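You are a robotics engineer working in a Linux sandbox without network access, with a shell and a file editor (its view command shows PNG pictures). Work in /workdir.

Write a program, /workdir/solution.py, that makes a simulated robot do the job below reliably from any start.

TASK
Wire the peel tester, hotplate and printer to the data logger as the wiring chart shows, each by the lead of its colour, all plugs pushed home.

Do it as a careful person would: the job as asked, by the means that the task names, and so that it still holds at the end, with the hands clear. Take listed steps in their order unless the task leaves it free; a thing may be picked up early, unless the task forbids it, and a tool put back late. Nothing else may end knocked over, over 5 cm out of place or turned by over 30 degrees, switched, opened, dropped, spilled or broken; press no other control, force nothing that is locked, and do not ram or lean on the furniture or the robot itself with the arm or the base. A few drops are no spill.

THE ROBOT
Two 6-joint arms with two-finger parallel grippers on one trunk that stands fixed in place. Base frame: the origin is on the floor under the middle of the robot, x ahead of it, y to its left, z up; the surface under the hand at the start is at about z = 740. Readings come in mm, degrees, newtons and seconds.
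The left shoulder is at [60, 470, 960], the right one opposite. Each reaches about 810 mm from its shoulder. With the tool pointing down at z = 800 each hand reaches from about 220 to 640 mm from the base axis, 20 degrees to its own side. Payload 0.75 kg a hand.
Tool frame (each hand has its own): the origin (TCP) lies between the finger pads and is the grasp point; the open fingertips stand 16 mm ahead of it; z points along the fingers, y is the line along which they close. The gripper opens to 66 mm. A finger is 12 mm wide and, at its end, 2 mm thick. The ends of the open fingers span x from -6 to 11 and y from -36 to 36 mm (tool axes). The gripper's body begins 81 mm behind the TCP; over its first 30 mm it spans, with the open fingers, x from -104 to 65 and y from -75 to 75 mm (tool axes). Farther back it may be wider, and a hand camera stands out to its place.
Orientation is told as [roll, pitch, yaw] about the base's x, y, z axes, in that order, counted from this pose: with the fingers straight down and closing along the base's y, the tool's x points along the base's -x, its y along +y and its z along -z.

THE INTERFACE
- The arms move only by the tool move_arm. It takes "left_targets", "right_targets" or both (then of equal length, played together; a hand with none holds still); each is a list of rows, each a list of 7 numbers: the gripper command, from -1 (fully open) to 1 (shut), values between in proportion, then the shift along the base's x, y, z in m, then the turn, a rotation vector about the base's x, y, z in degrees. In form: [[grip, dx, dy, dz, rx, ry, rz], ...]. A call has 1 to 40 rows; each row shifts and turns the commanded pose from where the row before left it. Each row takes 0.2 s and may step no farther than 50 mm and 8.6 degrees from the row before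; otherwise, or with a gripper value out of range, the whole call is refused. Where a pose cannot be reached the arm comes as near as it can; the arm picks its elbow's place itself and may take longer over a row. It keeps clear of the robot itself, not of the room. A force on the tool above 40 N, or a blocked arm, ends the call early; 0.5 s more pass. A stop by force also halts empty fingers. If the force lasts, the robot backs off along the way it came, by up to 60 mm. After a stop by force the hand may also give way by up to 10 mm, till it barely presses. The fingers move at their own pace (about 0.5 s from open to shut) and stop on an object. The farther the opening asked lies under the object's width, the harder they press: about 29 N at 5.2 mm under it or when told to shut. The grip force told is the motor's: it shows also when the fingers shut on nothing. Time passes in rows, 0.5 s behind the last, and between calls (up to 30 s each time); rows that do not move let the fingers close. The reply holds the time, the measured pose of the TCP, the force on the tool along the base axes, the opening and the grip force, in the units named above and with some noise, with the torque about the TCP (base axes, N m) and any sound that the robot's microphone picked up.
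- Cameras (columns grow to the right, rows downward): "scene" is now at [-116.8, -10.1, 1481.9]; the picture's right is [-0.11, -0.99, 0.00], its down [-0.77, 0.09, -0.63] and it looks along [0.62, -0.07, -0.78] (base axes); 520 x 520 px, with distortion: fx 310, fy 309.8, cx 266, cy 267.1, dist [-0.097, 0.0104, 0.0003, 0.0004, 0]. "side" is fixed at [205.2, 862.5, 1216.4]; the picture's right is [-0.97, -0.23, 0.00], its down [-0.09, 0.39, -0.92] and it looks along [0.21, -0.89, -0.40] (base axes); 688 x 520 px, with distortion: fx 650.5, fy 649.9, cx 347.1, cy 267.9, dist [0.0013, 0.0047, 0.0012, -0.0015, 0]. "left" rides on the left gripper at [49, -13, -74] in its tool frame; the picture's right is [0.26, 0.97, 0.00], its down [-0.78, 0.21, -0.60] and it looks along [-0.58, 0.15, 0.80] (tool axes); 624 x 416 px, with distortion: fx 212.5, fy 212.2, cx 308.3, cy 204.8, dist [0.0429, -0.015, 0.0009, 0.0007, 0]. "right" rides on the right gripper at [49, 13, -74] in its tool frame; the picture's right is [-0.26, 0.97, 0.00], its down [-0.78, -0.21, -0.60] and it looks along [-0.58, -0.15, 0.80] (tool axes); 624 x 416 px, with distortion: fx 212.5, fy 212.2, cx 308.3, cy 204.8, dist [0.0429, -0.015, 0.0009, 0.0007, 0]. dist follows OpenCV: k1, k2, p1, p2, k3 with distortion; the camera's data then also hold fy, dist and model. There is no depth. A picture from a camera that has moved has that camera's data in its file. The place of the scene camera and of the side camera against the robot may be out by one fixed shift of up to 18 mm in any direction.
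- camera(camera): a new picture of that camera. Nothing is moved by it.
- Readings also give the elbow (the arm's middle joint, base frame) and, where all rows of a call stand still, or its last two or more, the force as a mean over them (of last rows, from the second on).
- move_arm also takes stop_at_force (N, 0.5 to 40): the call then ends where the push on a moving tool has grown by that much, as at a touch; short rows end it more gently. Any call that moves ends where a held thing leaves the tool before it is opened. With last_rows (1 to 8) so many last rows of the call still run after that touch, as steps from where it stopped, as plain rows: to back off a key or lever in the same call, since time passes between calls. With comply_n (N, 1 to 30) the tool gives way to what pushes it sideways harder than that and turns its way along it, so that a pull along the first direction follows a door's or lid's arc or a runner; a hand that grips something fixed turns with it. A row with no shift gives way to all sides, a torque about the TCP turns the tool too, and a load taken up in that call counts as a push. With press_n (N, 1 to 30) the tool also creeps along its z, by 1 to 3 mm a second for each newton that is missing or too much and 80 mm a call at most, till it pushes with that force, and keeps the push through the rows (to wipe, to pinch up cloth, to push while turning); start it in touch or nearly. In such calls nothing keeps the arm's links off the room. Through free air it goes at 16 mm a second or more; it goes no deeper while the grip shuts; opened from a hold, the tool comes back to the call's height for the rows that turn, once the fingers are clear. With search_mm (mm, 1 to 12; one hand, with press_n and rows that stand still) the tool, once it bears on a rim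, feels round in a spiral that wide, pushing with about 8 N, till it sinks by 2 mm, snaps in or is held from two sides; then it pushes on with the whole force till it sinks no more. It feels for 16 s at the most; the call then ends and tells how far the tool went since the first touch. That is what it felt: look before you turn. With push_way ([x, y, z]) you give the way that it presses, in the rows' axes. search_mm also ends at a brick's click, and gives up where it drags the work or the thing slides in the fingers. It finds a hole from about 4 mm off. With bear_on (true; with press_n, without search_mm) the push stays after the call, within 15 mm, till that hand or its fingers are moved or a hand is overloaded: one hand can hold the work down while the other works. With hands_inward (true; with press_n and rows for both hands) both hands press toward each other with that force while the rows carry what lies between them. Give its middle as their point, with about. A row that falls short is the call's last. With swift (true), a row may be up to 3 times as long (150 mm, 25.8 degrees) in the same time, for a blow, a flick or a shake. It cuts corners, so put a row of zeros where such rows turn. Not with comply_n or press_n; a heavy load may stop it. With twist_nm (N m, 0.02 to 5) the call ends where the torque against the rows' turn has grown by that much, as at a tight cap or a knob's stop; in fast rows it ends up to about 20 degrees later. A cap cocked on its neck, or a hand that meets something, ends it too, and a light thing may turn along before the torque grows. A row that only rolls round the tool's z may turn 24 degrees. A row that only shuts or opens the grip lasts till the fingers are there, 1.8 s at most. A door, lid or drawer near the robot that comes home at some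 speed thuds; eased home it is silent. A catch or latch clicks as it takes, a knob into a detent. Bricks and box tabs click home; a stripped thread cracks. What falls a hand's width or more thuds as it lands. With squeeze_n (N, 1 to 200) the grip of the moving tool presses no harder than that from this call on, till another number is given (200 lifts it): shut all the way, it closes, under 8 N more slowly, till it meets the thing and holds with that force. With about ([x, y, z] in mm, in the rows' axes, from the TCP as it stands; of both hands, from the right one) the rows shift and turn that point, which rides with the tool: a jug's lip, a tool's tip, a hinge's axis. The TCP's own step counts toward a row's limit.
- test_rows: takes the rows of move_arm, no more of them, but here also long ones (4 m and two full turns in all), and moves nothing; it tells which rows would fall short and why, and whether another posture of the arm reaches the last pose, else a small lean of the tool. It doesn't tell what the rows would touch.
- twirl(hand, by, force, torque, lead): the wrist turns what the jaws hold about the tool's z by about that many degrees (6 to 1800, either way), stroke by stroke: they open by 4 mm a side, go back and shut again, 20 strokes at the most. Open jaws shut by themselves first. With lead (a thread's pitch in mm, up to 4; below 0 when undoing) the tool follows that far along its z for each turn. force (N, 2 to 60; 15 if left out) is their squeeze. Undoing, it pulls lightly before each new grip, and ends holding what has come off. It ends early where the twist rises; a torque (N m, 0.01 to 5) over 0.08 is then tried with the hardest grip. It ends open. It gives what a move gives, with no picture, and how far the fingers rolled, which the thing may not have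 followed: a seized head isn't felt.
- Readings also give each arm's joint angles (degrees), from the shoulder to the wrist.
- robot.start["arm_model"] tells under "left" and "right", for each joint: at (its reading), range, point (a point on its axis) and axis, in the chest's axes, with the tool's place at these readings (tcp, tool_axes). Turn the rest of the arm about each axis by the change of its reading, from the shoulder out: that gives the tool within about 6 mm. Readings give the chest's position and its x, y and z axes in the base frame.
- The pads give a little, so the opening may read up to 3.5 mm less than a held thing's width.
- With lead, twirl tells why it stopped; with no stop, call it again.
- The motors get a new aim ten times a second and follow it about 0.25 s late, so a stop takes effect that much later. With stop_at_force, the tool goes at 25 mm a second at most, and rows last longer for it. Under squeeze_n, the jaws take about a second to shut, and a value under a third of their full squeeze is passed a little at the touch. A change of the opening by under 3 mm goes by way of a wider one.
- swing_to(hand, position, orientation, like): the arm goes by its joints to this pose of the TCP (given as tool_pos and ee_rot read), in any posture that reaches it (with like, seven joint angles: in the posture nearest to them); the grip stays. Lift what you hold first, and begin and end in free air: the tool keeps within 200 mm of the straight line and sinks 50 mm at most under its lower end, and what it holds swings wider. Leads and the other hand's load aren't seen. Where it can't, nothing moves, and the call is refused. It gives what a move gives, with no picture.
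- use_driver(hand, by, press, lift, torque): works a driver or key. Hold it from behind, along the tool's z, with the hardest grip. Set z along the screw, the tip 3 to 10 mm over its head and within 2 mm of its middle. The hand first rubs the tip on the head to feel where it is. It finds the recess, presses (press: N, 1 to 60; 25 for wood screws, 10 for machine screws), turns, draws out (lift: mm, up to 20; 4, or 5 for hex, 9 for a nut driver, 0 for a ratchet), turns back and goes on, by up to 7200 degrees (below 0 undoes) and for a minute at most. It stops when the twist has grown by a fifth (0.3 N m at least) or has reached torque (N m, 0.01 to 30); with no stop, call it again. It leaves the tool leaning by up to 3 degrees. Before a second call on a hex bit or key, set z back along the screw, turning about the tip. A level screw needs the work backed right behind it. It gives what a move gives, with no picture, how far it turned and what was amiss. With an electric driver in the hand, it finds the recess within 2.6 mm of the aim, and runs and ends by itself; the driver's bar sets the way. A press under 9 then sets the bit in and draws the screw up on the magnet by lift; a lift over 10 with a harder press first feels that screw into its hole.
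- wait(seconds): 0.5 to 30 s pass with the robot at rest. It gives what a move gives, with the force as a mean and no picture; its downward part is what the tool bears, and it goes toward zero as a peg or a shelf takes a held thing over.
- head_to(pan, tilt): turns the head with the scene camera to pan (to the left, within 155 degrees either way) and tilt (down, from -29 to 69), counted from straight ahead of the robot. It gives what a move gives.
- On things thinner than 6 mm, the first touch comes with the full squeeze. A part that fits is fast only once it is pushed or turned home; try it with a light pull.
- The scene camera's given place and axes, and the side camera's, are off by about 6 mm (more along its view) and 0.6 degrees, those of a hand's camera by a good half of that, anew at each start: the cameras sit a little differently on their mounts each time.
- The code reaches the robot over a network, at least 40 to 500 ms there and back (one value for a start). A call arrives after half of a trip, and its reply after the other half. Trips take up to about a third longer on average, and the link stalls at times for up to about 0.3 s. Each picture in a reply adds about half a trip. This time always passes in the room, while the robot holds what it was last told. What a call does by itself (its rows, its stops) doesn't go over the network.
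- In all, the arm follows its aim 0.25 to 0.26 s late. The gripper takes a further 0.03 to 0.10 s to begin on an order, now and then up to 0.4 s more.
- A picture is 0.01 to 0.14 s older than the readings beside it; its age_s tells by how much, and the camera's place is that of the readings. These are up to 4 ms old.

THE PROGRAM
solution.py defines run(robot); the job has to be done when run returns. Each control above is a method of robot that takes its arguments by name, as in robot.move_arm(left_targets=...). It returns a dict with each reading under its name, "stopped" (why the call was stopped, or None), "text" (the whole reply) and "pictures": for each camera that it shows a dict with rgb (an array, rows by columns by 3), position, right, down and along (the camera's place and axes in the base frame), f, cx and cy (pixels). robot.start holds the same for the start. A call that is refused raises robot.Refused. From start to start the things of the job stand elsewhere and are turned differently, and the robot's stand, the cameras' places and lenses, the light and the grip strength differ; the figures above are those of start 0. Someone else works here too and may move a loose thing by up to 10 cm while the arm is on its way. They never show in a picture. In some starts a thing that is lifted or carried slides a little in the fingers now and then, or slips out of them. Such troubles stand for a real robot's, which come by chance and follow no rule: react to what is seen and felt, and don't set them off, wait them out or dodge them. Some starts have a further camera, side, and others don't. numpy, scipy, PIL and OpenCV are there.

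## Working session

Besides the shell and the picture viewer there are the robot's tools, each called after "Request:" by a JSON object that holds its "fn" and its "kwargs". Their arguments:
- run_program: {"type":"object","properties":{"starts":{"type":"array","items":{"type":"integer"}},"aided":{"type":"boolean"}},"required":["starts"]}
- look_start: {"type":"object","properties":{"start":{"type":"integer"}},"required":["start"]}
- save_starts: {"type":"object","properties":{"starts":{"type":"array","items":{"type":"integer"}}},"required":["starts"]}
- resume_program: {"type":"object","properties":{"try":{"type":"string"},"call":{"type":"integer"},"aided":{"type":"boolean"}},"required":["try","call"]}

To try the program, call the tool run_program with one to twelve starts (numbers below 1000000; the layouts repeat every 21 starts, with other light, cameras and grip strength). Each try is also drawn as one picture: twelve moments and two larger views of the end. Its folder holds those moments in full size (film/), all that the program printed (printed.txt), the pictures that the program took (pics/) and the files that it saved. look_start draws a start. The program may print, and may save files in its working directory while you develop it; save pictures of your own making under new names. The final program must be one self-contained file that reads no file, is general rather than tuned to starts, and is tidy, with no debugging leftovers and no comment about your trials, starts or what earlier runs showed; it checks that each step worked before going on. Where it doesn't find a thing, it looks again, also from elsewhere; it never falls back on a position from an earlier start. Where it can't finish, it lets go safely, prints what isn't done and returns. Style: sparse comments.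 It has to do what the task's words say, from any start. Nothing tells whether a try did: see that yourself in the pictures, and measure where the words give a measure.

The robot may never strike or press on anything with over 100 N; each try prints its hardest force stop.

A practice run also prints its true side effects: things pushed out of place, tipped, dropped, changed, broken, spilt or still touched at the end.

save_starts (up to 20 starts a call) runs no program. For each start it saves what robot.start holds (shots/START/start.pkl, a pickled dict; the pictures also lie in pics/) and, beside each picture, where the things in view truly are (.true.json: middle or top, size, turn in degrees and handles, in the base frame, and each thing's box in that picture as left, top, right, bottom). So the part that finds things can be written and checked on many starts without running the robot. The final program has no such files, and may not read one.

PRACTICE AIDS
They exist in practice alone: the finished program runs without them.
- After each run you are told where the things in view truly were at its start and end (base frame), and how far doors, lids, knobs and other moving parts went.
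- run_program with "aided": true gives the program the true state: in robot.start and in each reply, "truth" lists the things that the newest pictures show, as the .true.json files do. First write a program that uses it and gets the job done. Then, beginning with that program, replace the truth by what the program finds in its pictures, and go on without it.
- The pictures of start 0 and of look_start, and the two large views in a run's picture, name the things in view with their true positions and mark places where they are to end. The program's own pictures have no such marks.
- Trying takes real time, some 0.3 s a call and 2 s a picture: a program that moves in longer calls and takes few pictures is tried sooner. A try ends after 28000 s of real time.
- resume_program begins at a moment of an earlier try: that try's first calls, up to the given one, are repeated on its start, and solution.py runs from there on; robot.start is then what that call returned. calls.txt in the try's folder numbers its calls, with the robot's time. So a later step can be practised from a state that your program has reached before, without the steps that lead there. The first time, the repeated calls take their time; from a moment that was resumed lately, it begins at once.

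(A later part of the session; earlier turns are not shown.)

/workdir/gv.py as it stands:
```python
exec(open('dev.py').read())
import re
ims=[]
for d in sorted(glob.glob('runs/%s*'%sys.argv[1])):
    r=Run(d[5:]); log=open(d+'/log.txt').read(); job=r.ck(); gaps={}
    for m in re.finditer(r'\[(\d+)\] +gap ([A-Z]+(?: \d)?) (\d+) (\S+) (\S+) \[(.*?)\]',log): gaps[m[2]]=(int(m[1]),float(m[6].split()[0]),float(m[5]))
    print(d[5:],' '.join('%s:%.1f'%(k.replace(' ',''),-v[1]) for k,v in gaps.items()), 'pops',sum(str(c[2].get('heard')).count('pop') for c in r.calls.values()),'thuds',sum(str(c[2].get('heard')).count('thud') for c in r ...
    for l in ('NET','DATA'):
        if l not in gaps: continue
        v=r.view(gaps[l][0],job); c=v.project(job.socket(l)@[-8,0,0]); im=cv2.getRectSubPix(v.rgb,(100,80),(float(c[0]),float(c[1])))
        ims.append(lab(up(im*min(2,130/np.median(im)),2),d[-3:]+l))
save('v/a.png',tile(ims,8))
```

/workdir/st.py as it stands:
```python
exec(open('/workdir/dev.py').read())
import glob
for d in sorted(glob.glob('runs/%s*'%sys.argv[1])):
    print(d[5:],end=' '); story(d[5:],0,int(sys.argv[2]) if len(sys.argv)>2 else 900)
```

Request:
{"fn": "run_program", "kwargs": {"starts": [169,170,172,173,176,178,180,187]}}

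```text
start 169: the program ran to its end; ended at 1328 s after 689 calls; force stops 0; side effects: none; picture: runs/026_start169/film.png
truly, at the start (base frame, mm): red lead middle [470.0, 255.0, 744.0]; red plug middle [444.0, 401.0, 746.0], turned 3.0 degrees; red plug middle [484.0, 404.0, 746.0], turned 3.0 degrees; blue lead middle [286.0, -138.0, 742.0]; blue plug middle [273.0, -289.0, 746.0], turned -177.0 degrees; blue plug middle [313.0, -287.0, 746.0], turned -177.0 degrees; black lead middle [398.0, 169.0, 743.0]; black plug middle [457.0, 306.0, 746.0], turned -29.0 degrees; black plug middle [492.0, 285.0, 746.0], turned -28.0 degrees; yellow lead middle [369.0, 207.0, 744.0]; yellow plug middle [338.0, 355.0, 746.0], turned 4.0 degrees; yellow plug middle [378.0, 359.0, 746.0], turned 4.0 degrees; orange lead middle [484.0, -212.0, 742.0]; orange plug middle [460.0, -354.0, 746.0], turned 167.0 degrees; orange plug middle [499.0, -363.0, 746.0], turned 167.0 degrees; green lead middle [350.0, -131.0, 742.0]
truly, at the end (base frame, mm): red lead middle [444.0, 158.0, 756.0]; red plug middle [523.0, 63.0, 776.0], turned -90.0 degrees; red plug middle [523.0, 330.0, 776.0], turned -89.0 degrees; blue lead middle [407.0, 144.0, 758.0]; blue plug middle [523.0, 270.0, 776.0], turned -90.0 degrees; blue plug middle [523.0, 105.0, 776.0], turned -90.0 degrees; black lead middle [445.0, 77.0, 753.0]; black plug middle [520.0, -20.0, 776.0], turned -92.0 degrees; black plug middle [520.0, 210.0, 776.0], turned -89.0 degrees; yellow lead middle [455.0, -52.0, 769.0]; yellow plug middle [523.0, 21.0, 776.0], turned -90.0 degrees; yellow plug middle [523.0, -198.0, 776.0], turned -75.0 degrees; orange lead middle [485.0, -111.0, 755.0];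 orange plug middle [521.0, -262.0, 776.0], turned -90.0 degrees; orange plug middle [521.0, -63.0, 776.0], turned -91.0 degrees; green lead middle [391.0, -239.0, 755.0]
missing []

start 170: the program ran to its end; ended at 2211 s after 1100 calls; force stops 0; side effects: none; picture: runs/026_start170/film.png
truly, at the start (base frame, mm): red lead middle [411.0, 200.0, 744.0]; red plug middle [446.0, 347.0, 746.0], turned -14.0 degrees; red plug middle [483.0, 333.0, 746.0], turned -24.0 degrees; blue lead middle [370.0, -330.0, 742.0]; blue plug middle [357.0, -463.0, 746.0], turned 154.0 degrees; blue plug middle [393.0, -481.0, 746.0], turned 154.0 degrees; black lead middle [497.0, 70.0, 742.0]; black plug middle [452.0, 206.0, 746.0], turned 24.0 degrees; black plug middle [488.0, 222.0, 746.0], turned 24.0 degrees; yellow lead middle [340.0, 137.0, 744.0]; yellow plug middle [316.0, 286.0, 746.0], turned 3.0 degrees; yellow plug middle [353.0, 287.0, 746.0], turned -5.0 degrees; orange lead middle [459.0, -136.0, 742.0]; orange plug middle [423.0, -273.0, 747.0], turned 157.0 degrees; orange plug middle [460.0, -288.0, 746.0], turned 157.0 degrees; green lead middle [392.0, -247.0, 742.0]
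truly, at the end (base frame, mm): red lead middle [466.0, 85.0, 768.0]; red plug middle [522.0, 280.0, 776.0], turned -89.0 degrees; red plug middle [523.0, 13.0, 776.0], turned -90.0 degrees; blue lead middle [413.0, 139.0, 756.0]; blue plug middle [523.0, 55.0, 776.0], turned -90.0 degrees; blue plug middle [523.0, 220.0, 776.0], turned -89.0 degrees; black lead middle [440.0, 101.0, 747.0]; black plug middle [508.0, 194.0, 749.0], turned -66.0 degrees; black plug middle [452.0, -66.0, 749.0], turned 153.0 degrees; yellow lead middle [437.0, -107.0, 764.0]; yellow plug middle [523.0, -29.0, 776.0], turned -90.0 degrees; yellow plug middle [523.0, -248.0, 776.0], turned 89.0 degrees; orange lead middle [383.0, -216.0, 753.0]; orange plug middle [521.0, -312.0, 776.0], turned -90.0 degrees; orange plug middle [521.0, -113.0, 776.0], turned -91.0 degrees; green lead middle [397.0, -300.0, 755.0]
^^^^^^^^^^^^^^^^^^^^^
RuntimeError: cap

start 172: the program ran to its end; ended at 1335 s after 715 calls; force stops 0; side effects: none; picture: runs/026_start172/film.png
truly, at the start (base frame, mm): red lead middle [366.0, 129.0, 742.0]; red plug middle [368.0, 281.0, 746.0], turned -8.0 degrees; red plug middle [408.0, 275.0, 746.0], turned -8.0 degrees; blue lead middle [262.0, -73.0, 742.0]; blue plug middle [294.0, -221.0, 746.0], turned -160.0 degrees; blue plug middle [332.0, -208.0, 746.0], turned -160.0 degrees; black lead middle [458.0, 260.0, 742.0]; black plug middle [435.0, 407.0, 746.0], turned 1.0 degrees; black plug middle [475.0, 408.0, 746.0], turned 1.0 degrees; yellow lead middle [267.0, 294.0, 742.0]; yellow plug middle [310.0, 439.0, 746.0], turned -24.0 degrees; yellow plug middle [347.0, 422.0, 746.0], turned -24.0 degrees; orange lead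 middle [415.0, -126.0, 743.0]; orange plug middle [463.0, -269.0, 746.0], turned -157.0 degrees; orange plug middle [493.0, -250.0, 746.0], turned -159.0 degrees; green lead middle [393.0, -125.0, 744.0]
truly, at the end (base frame, mm): red lead middle [389.0, 240.0, 758.0]; red plug middle [523.0, 380.0, 776.0], turned -90.0 degrees; red plug middle [523.0, 113.0, 776.0], turned -89.0 degrees; blue lead middle [453.0, 178.0, 765.0]; blue plug middle [523.0, 155.0, 776.0], turned -90.0 degrees; blue plug middle [523.0, 320.0, 776.0], turned -89.0 degrees; black lead middle [421.0, 143.0, 763.0]; black plug middle [521.0, 260.0, 776.0], turned -89.0 degrees; black plug middle [521.0, 29.0, 776.0], turned -89.0 degrees; yellow lead middle [411.0, -19.0, 757.0]; yellow plug middle [523.0, 71.0, 776.0], turned -90.0 degrees; yellow plug middle [523.0, -148.0, 776.0], turned 61.0 degrees; orange lead middle [420.0, -84.0, 761.0]; orange plug middle [521.0, -212.0, 776.0], turned -90.0 degrees; orange plug middle [520.0, -13.0, 777.0], turned -91.0 degrees; green lead middle [442.0, -143.0, 766.0]
missing []

start 173: the program ran to its end; ended at 1722 s after 803 calls; force stops 0; side effects: none; picture: runs/026_start173/film.png
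truly, at the start (base frame, mm): red lead middle [332.0, 238.0, 742.0]; red plug middle [325.0, 390.0, 746.0], turned -5.0 degrees; red plug middle [365.0, 386.0, 746.0], turned -5.0 degrees; blue lead middle [297.0, -247.0, 742.0]; blue plug middle [363.0, -384.0, 746.0], turned -147.0 degrees; blue plug middle [396.0, -362.0, 746.0], turned -147.0 degrees; black lead middle [410.0, 172.0, 743.0]; black plug middle [408.0, 336.0, 746.0], turned -11.0 degrees; black plug middle [446.0, 297.0, 746.0], turned 12.0 degrees; yellow lead middle [244.0, 279.0, 742.0]; yellow plug middle [235.0, 431.0, 746.0], turned -4.0 degrees; yellow plug middle [275.0, 428.0, 746.0], turned -4.0 degrees; orange lead middle [401.0, -8.0, 743.0]; orange plug middle [376.0, -155.0, 746.0], turned 179.0 degrees; orange plug middle [416.0, -156.0, 746.0], turned 179.0 degrees; green lead middle [352.0, -138.0, 742.0]
truly, at the end (base frame, mm): red lead middle [343.0, 250.0, 755.0]; red plug middle [473.0, 380.0, 775.0], turned -90.0 degrees; red plug middle [473.0, 113.0, 776.0], turned -90.0 degrees; blue lead middle [331.0, 224.0, 753.0]; blue plug middle [473.0, 155.0, 776.0], turned -90.0 degrees; blue plug middle [473.0, 320.0, 776.0], turned -90.0 degrees; black lead middle [435.0, 99.0, 770.0]; black plug middle [470.0, 259.0, 776.0], turned -87.0 degrees; black plug middle [471.0, 29.0, 776.0], turned 91.0 degrees; yellow lead middle [357.0, -38.0, 757.0]; yellow plug middle [473.0, 71.0, 776.0], turned -90.0 degrees; yellow plug middle [473.0, -148.0, 776.0], turned -91.0 degrees; orange lead middle [409.0, -58.0, 762.0]; orange plug middle [470.0, -211.0, 775.0], turned -92.0 degrees; orange plug middle [471.0, -13.0, 776.0], turned -89.0 degrees; green lead middle [347.0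, -204.0, 753.0]
missing []

start 176: the program ran to its end; ended at 970 s after 546 calls; force stops 0; side effects: none; picture: runs/026_start176/film.png
truly, at the start (base frame, mm): red lead middle [303.0, 236.0, 743.0]; red plug middle [384.0, 370.0, 746.0], turned -40.0 degrees; red plug middle [405.0, 338.0, 746.0], turned -32.0 degrees; blue lead middle [374.0, -43.0, 745.0]; blue plug middle [277.0, -162.0, 746.0], turned 155.0 degrees; blue plug middle [315.0, -181.0, 746.0], turned 146.0 degrees; black lead middle [465.0, 122.0, 742.0]; black plug middle [438.0, 269.0, 746.0], turned 3.0 degrees; black plug middle [478.0, 271.0, 746.0], turned 3.0 degrees; yellow lead middle [311.0, 221.0, 744.0]; yellow plug middle [260.0, 367.0, 746.0], turned 19.0 degrees; yellow plug middle [289.0, 365.0, 746.0], turned 17.0 degrees; orange lead middle [423.0, -99.0, 743.0]; orange plug middle [458.0, -244.0, 746.0], turned -158.0 degrees; orange plug middle [496.0, -230.0, 746.0], turned -158.0 degrees; green lead middle [310.0, -176.0, 745.0]
truly, at the end (base frame, mm): red lead middle [484.0, 193.0, 777.0]; red plug middle [523.0, 380.0, 776.0], turned -89.0 degrees; red plug middle [523.0, 113.0, 776.0], turned 18.0 degrees; blue lead middle [449.0, 152.0, 767.0]; blue plug middle [523.0, 320.0, 776.0], turned -90.0 degrees; blue plug middle [523.0, 155.0, 776.0], turned -89.0 degrees; black lead middle [396.0, 119.0, 750.0]; black plug middle [521.0, 260.0, 776.0], turned -90.0 degrees; black plug middle [521.0, 29.0, 776.0], turned -91.0 degrees; yellow lead middle [443.0, 12.0, 781.0]; yellow plug middle [523.0, 71.0, 776.0], turned 91.0 degrees; yellow plug middle [523.0, -148.0, 776.0], turned -90.0 degrees; orange lead middle [432.0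, -55.0, 758.0]; orange plug middle [520.0, -211.0, 776.0], turned -94.0 degrees; orange plug middle [521.0, -13.0, 776.0], turned -89.0 degrees; green lead middle [456.0, -115.0, 768.0]
missing []

start 178: the program ran to its end; ended at 962 s after 560 calls; force stops 0; side effects: none; picture: runs/026_start178/film.png
truly, at the start (base frame, mm): red lead middle [486.0, 279.0, 743.0]; red plug middle [424.0, 409.0, 746.0], turned 30.0 degrees; red plug middle [458.0, 429.0, 746.0], turned 30.0 degrees; blue lead middle [287.0, -180.0, 742.0]; blue plug middle [284.0, -332.0, 746.0], turned -173.0 degrees; blue plug middle [324.0, -327.0, 746.0], turned -173.0 degrees; black lead middle [479.0, 99.0, 742.0]; black plug middle [449.0, 246.0, 746.0], turned 4.0 degrees; black plug middle [489.0, 249.0, 746.0], turned 4.0 degrees; yellow lead middle [370.0, 275.0, 742.0]; yellow plug middle [341.0, 424.0, 746.0], turned 3.0 degrees; yellow plug middle [381.0, 427.0, 746.0], turned 3.0 degrees; orange lead middle [446.0, -128.0, 744.0]; orange plug middle [459.0, -278.0, 747.0], turned -165.0 degrees; orange plug middle [497.0, -267.0, 746.0], turned -177.0 degrees; green lead middle [459.0, -143.0, 743.0]
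truly, at the end (base frame, mm): red lead middle [392.0, 238.0, 757.0]; red plug middle [523.0, 380.0, 776.0], turned -90.0 degrees; red plug middle [523.0, 113.0, 776.0], turned -90.0 degrees; blue lead middle [393.0, 230.0, 759.0]; blue plug middle [523.0, 155.0, 776.0], turned 132.0 degrees; blue plug middle [523.0, 320.0, 776.0], turned 90.0 degrees; black lead middle [387.0, 139.0, 754.0]; black plug middle [520.0, 259.0, 776.0], turned -88.0 degrees; black plug middle [521.0, 29.0, 776.0], turned -90.0 degrees; yellow lead middle [478.0, -25.0, 771.0]; yellow plug middle [523.0, 71.0, 776.0], turned -90.0 degrees; yellow plug middle [523.0, -148.0, 776.0], turned -93.0 degrees; orange lead middle [487.0, -76.0, 759.0]; orange plug middle [521.0, -212.0, 776.0], turned -91.0 degrees; orange plug middle [521.0, -13.0, 776.0], turned -90.0 degrees; green lead middle [476.0, -156.0, 755.0]
missing []

start 180: the program ran to its end; ended at 1535 s after 879 calls; force stops 0; side effects: none; picture: runs/026_start180/film.png
truly, at the start (base frame, mm): red lead middle [452.0, 144.0, 742.0]; red plug middle [361.0, 265.0, 746.0], turned 29.0 degrees; red plug middle [396.0, 285.0, 746.0], turned 29.0 degrees; blue lead middle [380.0, -109.0, 743.0]; blue plug middle [296.0, -235.0, 746.0], turned 155.0 degrees; blue plug middle [331.0, -252.0, 746.0], turned 154.0 degrees; black lead middle [495.0, 232.0, 744.0]; black plug middle [469.0, 376.0, 746.0], turned 7.0 degrees; black plug middle [508.0, 381.0, 746.0], turned 7.0 degrees; yellow lead middle [307.0, 293.0, 742.0]; yellow plug middle [370.0, 431.0, 746.0], turned -32.0 degrees; yellow plug middle [404.0, 410.0, 746.0], turned -32.0 degrees; orange lead middle [452.0, -221.0, 742.0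]; orange plug middle [439.0, -369.0, 746.0], turned -177.0 degrees; orange plug middle [479.0, -368.0, 746.0], turned -177.0 degrees; green lead middle [390.0, -181.0, 743.0]
truly, at the end (base frame, mm): red lead middle [394.0, 193.0, 752.0]; red plug middle [523.0, 330.0, 776.0], turned -90.0 degrees; red plug middle [523.0, 63.0, 776.0], turned -90.0 degrees; blue lead middle [461.0, 104.0, 764.0]; blue plug middle [523.0, 105.0, 776.0], turned -90.0 degrees; blue plug middle [523.0, 269.0, 776.0], turned -75.0 degrees; black lead middle [416.0, 99.0, 771.0]; black plug middle [521.0, 210.0, 776.0], turned -89.0 degrees; black plug middle [520.0, -21.0, 777.0], turned -90.0 degrees; yellow lead middle [434.0, -84.0, 756.0]; yellow plug middle [523.0, 21.0, 776.0], turned -90.0 degrees; yellow plug middle [523.0, -198.0, 776.0], turned -83.0 degrees; orange lead middle [426.0, -153.0, 755.0]; orange plug middle [521.0, -262.0, 776.0], turned -90.0 degrees; orange plug middle [520.0, -64.0, 775.0], turned -88.0 degrees; green lead middle [465.0, -166.0, 761.0]
missing []

start 187: the program ran to its end; ended at 2168 s after 1100 calls; force stops 0; side effects: none; picture: runs/026_start187/film.png
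truly, at the start (base frame, mm): red lead middle [424.0, 200.0, 742.0]; red plug middle [372.0, 330.0, 746.0], turned 33.0 degrees; red plug middle [405.0, 352.0, 746.0], turned 33.0 degrees; blue lead middle [271.0, -193.0, 742.0]; blue plug middle [277.0, -345.0, 746.0], turned -170.0 degrees; blue plug middle [316.0, -338.0, 746.0], turned -170.0 degrees; black lead middle [487.0, 230.0, 742.0]; black plug middle [468.0, 375.0, 746.0], turned 7.0 degrees; black plug middle [508.0, 380.0, 746.0], turned 7.0 degrees; yellow lead middle [316.0, 106.0, 742.0]; yellow plug middle [285.0, 254.0, 746.0], turned 4.0 degrees; yellow plug middle [325.0, 257.0, 746.0], turned 4.0 degrees; orange lead middle [494.0, -179.0, 742.0]; orange plug middle [459.0, -319.0, 746.0], turned 163.0 degrees; orange plug middle [498.0, -330.0, 746.0], turned 163.0 degrees; green lead middle [407.0, -88.0, 742.0]
truly, at the end (base frame, mm): red lead middle [429.0, 177.0, 757.0]; red plug middle [523.0, 330.0, 776.0], turned -89.0 degrees; red plug middle [523.0, 63.0, 776.0], turned -91.0 degrees; blue lead middle [399.0, 160.0, 760.0]; blue plug middle [523.0, 105.0, 776.0], turned -90.0 degrees; blue plug middle [523.0, 270.0, 776.0], turned -89.0 degrees; black lead middle [395.0, 123.0, 759.0]; black plug middle [520.0, 210.0, 776.0], turned -90.0 degrees; black plug middle [378.0, 21.0, 749.0], turned 92.0 degrees; yellow lead middle [429.0, -119.0, 757.0]; yellow plug middle [523.0, 21.0, 776.0], turned -89.0 degrees; yellow plug middle [523.0, -197.0, 776.0], turned -91.0 degrees; orange lead middle [469.0, -153.0, 757.0]; orange plug middle [521.0, -262.0, 776.0], turned -91.0 degrees; orange plug middle [521.0, -63.0, 776.0], turned 87.0 degrees; green lead middle [395.0,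 -228.0, 754.0]
^^^^^^^^^^^^^^^^^^^^^
RuntimeError: cap
```

```bash
cd /workdir; python3 st.py 026 1300 | sed 's/ IN:/ +/g; s/T:no_black_plug_lies_there_n/T:noblack/g; s/T:fingers_did_not_get_[a-z_]*/T:notget/g' | cut -c1-1200; python3 gv.py 026 | sed 's/ [A-Z0-9]*:-\?[01]\.[0-9]//g'
```

```text
026_start169 | 47 bla l +OUT1 | 86 bla l pinch2/2.2 put | 106 bla l T:black_plug_did_not_go_into put | 160 bla l T:noblack | 171 bla l T:noblack | 182 bla l> T:fingers_are_2.6_mm_apart,_ | 202 bla l T:noblack | 212 bla l pinch1/2.3 put | 235 bla l +MOTOR | 264 blu r> put | 282 blu l +CH1 | 320 blu l +TRAVEL | 354 yel l +CH3(1) | 411 yel l> put | 429 yel r +PROBE | 464 ora r +HEATER | 496 ora r +OUT2 | 530 red l +LOAD | 564 red l +CH2 | 597 gre r +NET | 629 gre r +DATA | 660 che missing []
026_start170 | 45 bla l +MOTOR | 77 bla l> put | 97 bla r T:fingers_are_17.1_mm_apart, | 119 bla r T:fingers_are_16.9_mm_apart, | 137 bla r pinch0/5.4 put | 164 bla r T:fingers_are_16.9_mm_apart, | 179 bla r T:fingers_are_17.1_mm_apart, | 202 bla r pinch0/5.8 put | 219 bla r T:fingers_are_17.2_mm_apart, | 235 blu r +CH1(1) | 279 blu r> pinch9/2.8 put | 298 blu l +TRAVEL(1) | 340 ora r +OUT2 | 373 ora r +HEATER | 406 gre r +NET | 441 gre r +DATA | 474 yel l +CH3(3) | 541 yel l> put | 557 yel r +PROBE | 593 red l +LOAD | 626 red l T:red_plug_did_not_go_into_C put | 752 red l +CH2(3) | 822 che missing ['OUT 1'] | 846 bla l> T:noblack | 854 bla N> T:black_lead_out_reach | 868 bla l> T:noblack | 878 bla r T:noblack | 889 bla N> T:black_lead_out_reach | 907 bla l T:noblack | 917 bla l> T:noblack | 927 bla l T:noblack | 938 bla l T:noblack | 968 che missing ['OUT 1'] | 992 bla l T:noblack | 1008 bla l> T:noblack | 1018 bla r T:noblack | 1029 bla l> T:noblack | 1041 bla N> T:black_lead_out_reach | 1055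 bla l> pinch0/4.0 put T:left_arm_was_stopped:_stop | 1077 bla N> T:left_arm_cannot_go_there | 1093 bla
026_start172 | 45 blu r> put | 62 blu l +CH1 | 94 blu l +TRAVEL | 128 yel l +CH3 | 162 yel l> put | 178 yel r pinch5/0.9 T:notget | 196 yel r pinch6/1.7 put | 216 yel r +PROBE | 249 ora r +HEATER | 281 ora r T:fingers_have_no_good_hold_ | 296 ora r T:fingers_have_no_good_hold_ | 310 ora r pinch0/12.0 T:notget | 325 ora r pinch8/2.6 put | 341 ora l pinch2/0.0 T:notget | 362 ora l pinch2/0.1 T:notget | 381 ora l pinch9/0.0 T:notget | 398 ora l pinch1/1.1 T:notget | 413 bla l +MOTOR | 448 bla l +OUT1 | 478 gre r +DATA | 509 gre r +NET | 541 red l +CH2 | 574 red l +LOAD | 609 che missing ['OUT 2'] | 633 ora r pinch4/1.7 put | 651 ora r +OUT2 | 688 che missing []
026_start173 | 51 bla l +MOTOR | 82 bla l> put | 102 bla r T:fingers_are_16.1_mm_apart, | 122 bla l pinch0/2.6 put | 145 bla l> T:noblack | 160 bla l T:noblack | 176 bla l> N> T:black_lead_out_reach | 198 bla N> T:black_lead_out_reach | 219 bla N> T:black_lead_out_reach | 241 blu r> put | 259 blu l +TRAVEL | 292 blu l +CH1(1) | 333 ora r +OUT2 | 363 ora r T:orange_plug_did_not_go_int put | 423 ora r +HEATER | 454 gre r +NET | 485 gre r +DATA | 514 yel l +CH3(1) | 560 yel l> put | 577 yel r +PROBE(1) | 628 red l +CH2 | 663 red l +LOAD(2) | 717 che missing ['OUT 1'] | 741 bla l +OUT1 | 775 che missing []
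026_start176 | 45 bla l +OUT1 | 76 bla l +MOTOR | 105 blu l +CH1 | 140 blu l T:something_way_fingers | 152 blu l +TRAVEL | 188 ora r +OUT2 | 219 ora r +HEATER | 251 gre r +DATA | 284 gre r pinch1/2.0 T:right_arm_was_stopped:_sto | 303 gre r +NET | 341 yel l l pinch2/2.0 put | 361 yel l +CH3 | 398 yel l> put | 414 yel r +PROBE | 448 red l +LOAD | 481 red l +CH2 | 516 che missing []
026_start178 | 47 bla l +MOTOR | 78 bla l pinch1/2.5 put | 99 bla l pinch1/2.0 put | 117 bla l pinch1/1.6 put | 136 bla l +OUT1 | 169 blu r> put | 187 blu l +CH1 | 223 blu l +TRAVEL | 258 yel l +CH3 | 292 yel l> put | 307 yel r +PROBE | 338 ora r +HEATER | 367 ora r +OUT2 | 398 red l +CH2 | 431 red l +LOAD | 466 gre r +DATA | 497 gre r +NET | 533 che missing []
026_start180 | 47 red l +CH2 | 80 red l +LOAD | 112 blu r> put | 129 blu l +CH1 | 162 blu r> put | 179 blu l +TRAVEL | 215 yel l +CH3 | 250 yel l> put | 265 yel r +PROBE | 299 bla l +MOTOR | 333 bla l +OUT1 | 369 ora r +OUT2 | 401 ora r +HEATER | 432 gre r r +DATA | 466 gre r pinch0/15.0 T:notget | 491 gre r T:green_plug_did_not_go_into put | 579 gre r T:something_way_fingers | 589 gre r pinch0/10.3 T:notget | 610 gre r pinch0/14.3 T:notget | 627 gre r pinch0/13.3 T:notget | 642 gre r pinch0/14.9 T:notget | 656 gre r pinch0/14.2 T:notget | 671 che missing ['NET'] | 694 gre r pinch0/12.2 T:notget | 718 gre r pinch0/14.3 T:notget | 742 gre r pinch0/14.4 put | 767 gre r pinch0/14.2 T:notget | 792 gre r pinch0/5.8 put | 817 gre r +NET | 852 che missing []
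026_start187 | 45 yel l +CH3(1) | 90 yel r +PROBE | 125 blu r> put | 140 blu l +CH1 | 175 blu l +TRAVEL | 210 bla l +MOTOR(2) | 262 bla l put | 286 bla N> T:black_lead_out_reach | 299 bla l r T:black_plug_did_not_go_into put | 384 bla r pinch0/0.0 T:notget | 409 bla r T:fingers_are_16.4_mm_apart, | 427 bla r T:something_way_fingers | 438 bla l T:noblack | 448 bla l T:noblack | 458 ora r +HEATER | 489 ora r> pinch2/2.8 put | 509 ora r T:orange_plug_did_not_go_int put | 626 ora r +OUT2 | 658 gre r +NET | 692 gre r +DATA | 723 red l +CH2 | 756 red l +LOAD | 788 che missing ['OUT 1'] | 812 bla l T:noblack | 824 bla N> T:black_lead_out_reach | 837 bla l T:noblack | 850 bla N> T:black_lead_out_reach | 881 bla l T:noblack | 911 bla l T:noblack | 921 bla N> T:black_lead_out_reach | 952 bla N> T:black_lead_out_reach | 965 bla l T:noblack | 995 che missing ['OUT 1'] | 1019 bla r pinch0/0.0 T:notget | 1062 bla r T:noblack | 1093 bla
026_start169 OUT1:-2.6 pops 0 thuds 0 stops []
026_start170 pops 1 thuds 0 stops [(1075, 'nd): the arm was blocked; the comma')]
026_start172 pops 0 thuds 0 stops []
026_start173 pops 0 thuds 0 stops []
026_start176 pops 0 thuds 0 stops [(299, 'and): the held thing left the tool;')]
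026_start178 NET:2.0 pops 0 thuds 0 stops []
026_start180 pops 0 thuds 0 stops []
026_start187 pops 0 thuds 0 stops []
```

View /workdir/v/a.png

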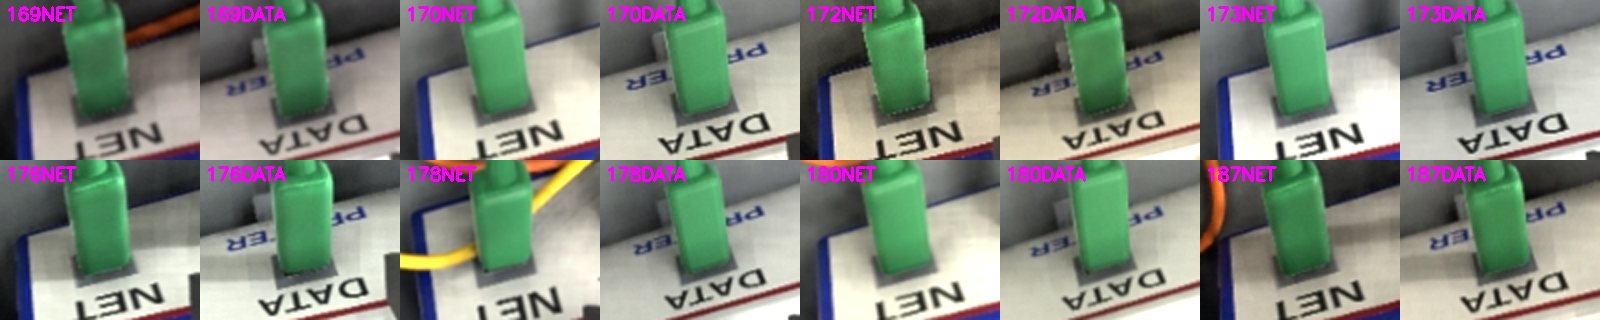

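```bash
cd /workdir && wc -l src/*.py && cat build.py && cat src/p1_geom.py
```

```text
   58 src/dev_rec.py
  171 src/p1_geom.py
  191 src/p2_panel.py
  273 src/p3_arm.py
  253 src/p4_plug.py
   55 src/p4z_chart.py
  179 src/p5_rig.py
  676 src/p6_job.py
   12 src/p7_run.py
 1868 total
import sys,glob,re
parts=[open(f).read() for f in sorted(glob.glob('src/p*.py'))]
if sys.argv[1]=='final':
    txt=''.join(parts)
    txt=''.join(l for l in txt.splitlines(True) if not l.rstrip().endswith('#dbg'))
else:
    txt=''.join(parts)+open('src/dev_rec.py').read()+'\n'+open(sys.argv[1]).read()
    if len(sys.argv)>2: txt+="\nRESUME=(%r,%d)\n"%(sys.argv[2],int(sys.argv[3]))
    else: txt+="\nRESUME=None\n"
    txt+="def run(robot): harness(robot, main, RESUME)\n"
compile(txt,'solution.py','exec')
open('solution.py','w').write(txt)
print(len(txt.splitlines()),'lines')
"""Wires the peel tester, hotplate and printer to the data logger. Units: mm and degrees."""
import collections
import contextlib
import copy
import functools
import itertools

import cv2
import numpy as np
from scipy.optimize import linear_sum_assignment
from scipy.spatial.transform import Rotation

HANDS = ('left', 'right')
SIDE = {'left': 1, 'right': -1}
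TABLE = 740.
UP = np.array([0., 0., 1.])
TOOL_DOWN = np.diag([-1., 1., -1.])
norm = np.linalg.norm


# ---------------------------------------------------------------- geometry

def turn(vector):
    return cv2.Rodrigues(np.radians(np.asarray(vector, float)))[0]


def turn_of(R):
    return np.degrees(Rotation.from_matrix(R).as_rotvec())


def wrap(angle):
    return (angle + 180) % 360 - 180


def heading(v):
    return np.degrees(np.arctan2(v[1], v[0]))


def skew(v):
    return np.array([[0, -v[2], v[1]], [v[2], 0, -v[0]], [-v[1], v[0], 0]])


class Pose:
    def __init__(self, p=(0, 0, 0), R=None):
        self.p = np.array(p, float)
        self.R = np.eye(3) if R is None else R

    def __matmul__(self, other):
        if isinstance(other, Pose):
            return Pose(self.p + self.R @ other.p, self.R @ other.R)
        return np.asarray(other, float) @ self.R.T + self.p

    def inv(self):
        return Pose(-self.R.T @ self.p, self.R.T)

    def shifted(self, d):
        return Pose(self.p + d, self.R)

    def nudged(self, x):
        """The pose after a shift and a turn, both in its own axes."""
        return self @ Pose(x[:3], turn(x[3:]))

    def nudge_to(self, other):
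        d = self.inv() @ other
        return np.r_[d.p, turn_of(d.R)]

    def toward(self, other, t):
        return self.nudged(t * self.nudge_to(other))


def level(p, yaw):
    return Pose(p, turn([0, 0, yaw]))


def tool_pose(p, yaw=0., tilt=0., lean=0.):
    """Fingers down and ahead by tilt, the wrist to the left by lean; the hand's camera looks along yaw."""
    return Pose(p, turn([0, 0, yaw]) @ turn([-lean, 0, 0]) @ turn([0, -tilt, 0]) @ TOOL_DOWN)


class View:
    """A picture with its lens and place."""

    def __init__(self, pic, reach=260.):
        self.range = reach
        self.rgb = np.asarray(pic['rgb'])[..., :3].astype(np.float32)
        axes = np.array([pic['right'], pic['down'], pic['along']], float).T
        self.pose = Pose(pic['position'], Rotation.from_matrix(axes).as_matrix())
        self.f = np.array([pic['f'], pic.get('fy', pic['f'])], float)
        self.centre = np.array([pic['cx'], pic['cy']], float)
        self.dist = np.array(pic.get('dist', np.zeros(5)), float)
        self.free = np.ones(self.rgb.shape[:2], np.float32)

    def pixels(self, c):
        z = np.maximum(c[..., 2], 1e-2)
        x, y = c[..., 0] / z, c[..., 1] / z
        r2 = np.minimum(x * x + y * y, 3.5)
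        k1, k2, p1, p2, k3 = self.dist[:5]
        g = 1 + r2 * (k1 + r2 * (k2 + r2 * k3))
        bent = np.stack([x * g + 2 * p1 * x * y + p2 * (r2 + 2 * x * x),
                         y * g + 2 * p2 * x * y + p1 * (r2 + 2 * y * y)], -1)
        return np.where(c[..., 2:] > 1, np.clip(bent * self.f + self.centre, -3e3, 3e3), -3e3)

    def project(self, points):
        return self.pixels(self.pose.inv() @ points)

    def slopes(self, c):
        """Pixel change per mm, for points given in the camera's axes."""
        return np.stack([self.pixels(c + d) - self.pixels(c - d) for d in 0.5 * np.eye(3)], -1)

    def hide(self, points, rim=3):
        """Marks the hull of the points as not free."""
        uv = self.project(points)
        uv = uv[uv[:, 0] > -3e3]
        if len(uv) > 2:
            hull = cv2.convexHull(np.rint(uv).astype(np.int32))
            cv2.fillConvexPoly(self.free, hull, 0)
            cv2.polylines(self.free, [hull], True, 0, 2 * rim + 1)

    def at(self, uv, image=None):
        uv = np.asarray(uv, np.float32)
        flat = uv.reshape(-1, uv.shape[-2], 2)
        image = self.rgb if image is None else image
        out = cv2.remap(image, flat[..., 0], flat[..., 1], cv2.INTER_LINEAR)
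        return out.reshape(uv.shape[:-1] + image.shape[2:])


def motion_slopes(points):
    """Change of points per unit of a nudge of the frame that they are fixed in."""
    spin = np.radians(np.cross(np.eye(3), points[:, None])).transpose(0, 2, 1)
    return np.concatenate([np.broadcast_to(np.eye(3), spin.shape), spin], 2)


class Chain:
    """Kinematics of one arm."""

    def __init__(self, start, hand):
        model = start['arm_model'][hand]
        self.used = [i for i, a in enumerate(model['axis']) if norm(a) > 0.5]
        chest = Pose(start['chest position'], np.array(start['chest axes'], float).T)
        self.q0 = np.array(model['at'], float)[self.used]
        self.limits = np.array(model['range'], float)[self.used]
        self.points = chest @ np.array(model['point'])[self.used]
        axes = np.array(model['axis'])[self.used] @ chest.R.T
        self.axes = axes / norm(axes, axis=1)[:, None]
        self.tool = chest @ Pose(model['tcp'], Rotation.from_matrix(np.array(model['tool_axes']).T).as_matrix())

    def forward(self, q):
        """The tool's pose and its slopes against the joints, in base axes."""
        R, t, axes, points = np.eye(3), np.zeros(3), [], []
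        for a, p, d in zip(self.axes, self.points, q - self.q0):
            axes.append(R @ a)
            points.append(R @ p + t)
            Q = turn(a * d)
            t, R = t + R @ (p - Q @ p), R @ Q
        tool = Pose(t, R) @ self.tool
        axes = np.array(axes)
        return tool, np.vstack([np.radians(np.cross(axes, tool.p - np.array(points))).T, axes.T])

    def inverse(self, goal, q):
        """The joints near q that reach goal, and by how much they miss it."""
        q = np.array(q, float)
        for _ in range(25):
            tool, J = self.forward(q)
            miss = np.r_[goal.p - tool.p, 3 * np.degrees(cv2.Rodrigues(goal.R @ tool.R.T)[0].ravel())]
            if norm(miss) < 0.03:
                break
            J[3:] *= 3
            step = np.linalg.solve(J.T @ J + 2e-3 * np.eye(6), J.T @ miss)
            q += step * min(1, 20 / np.abs(step).max())
        return q, norm(miss)
```

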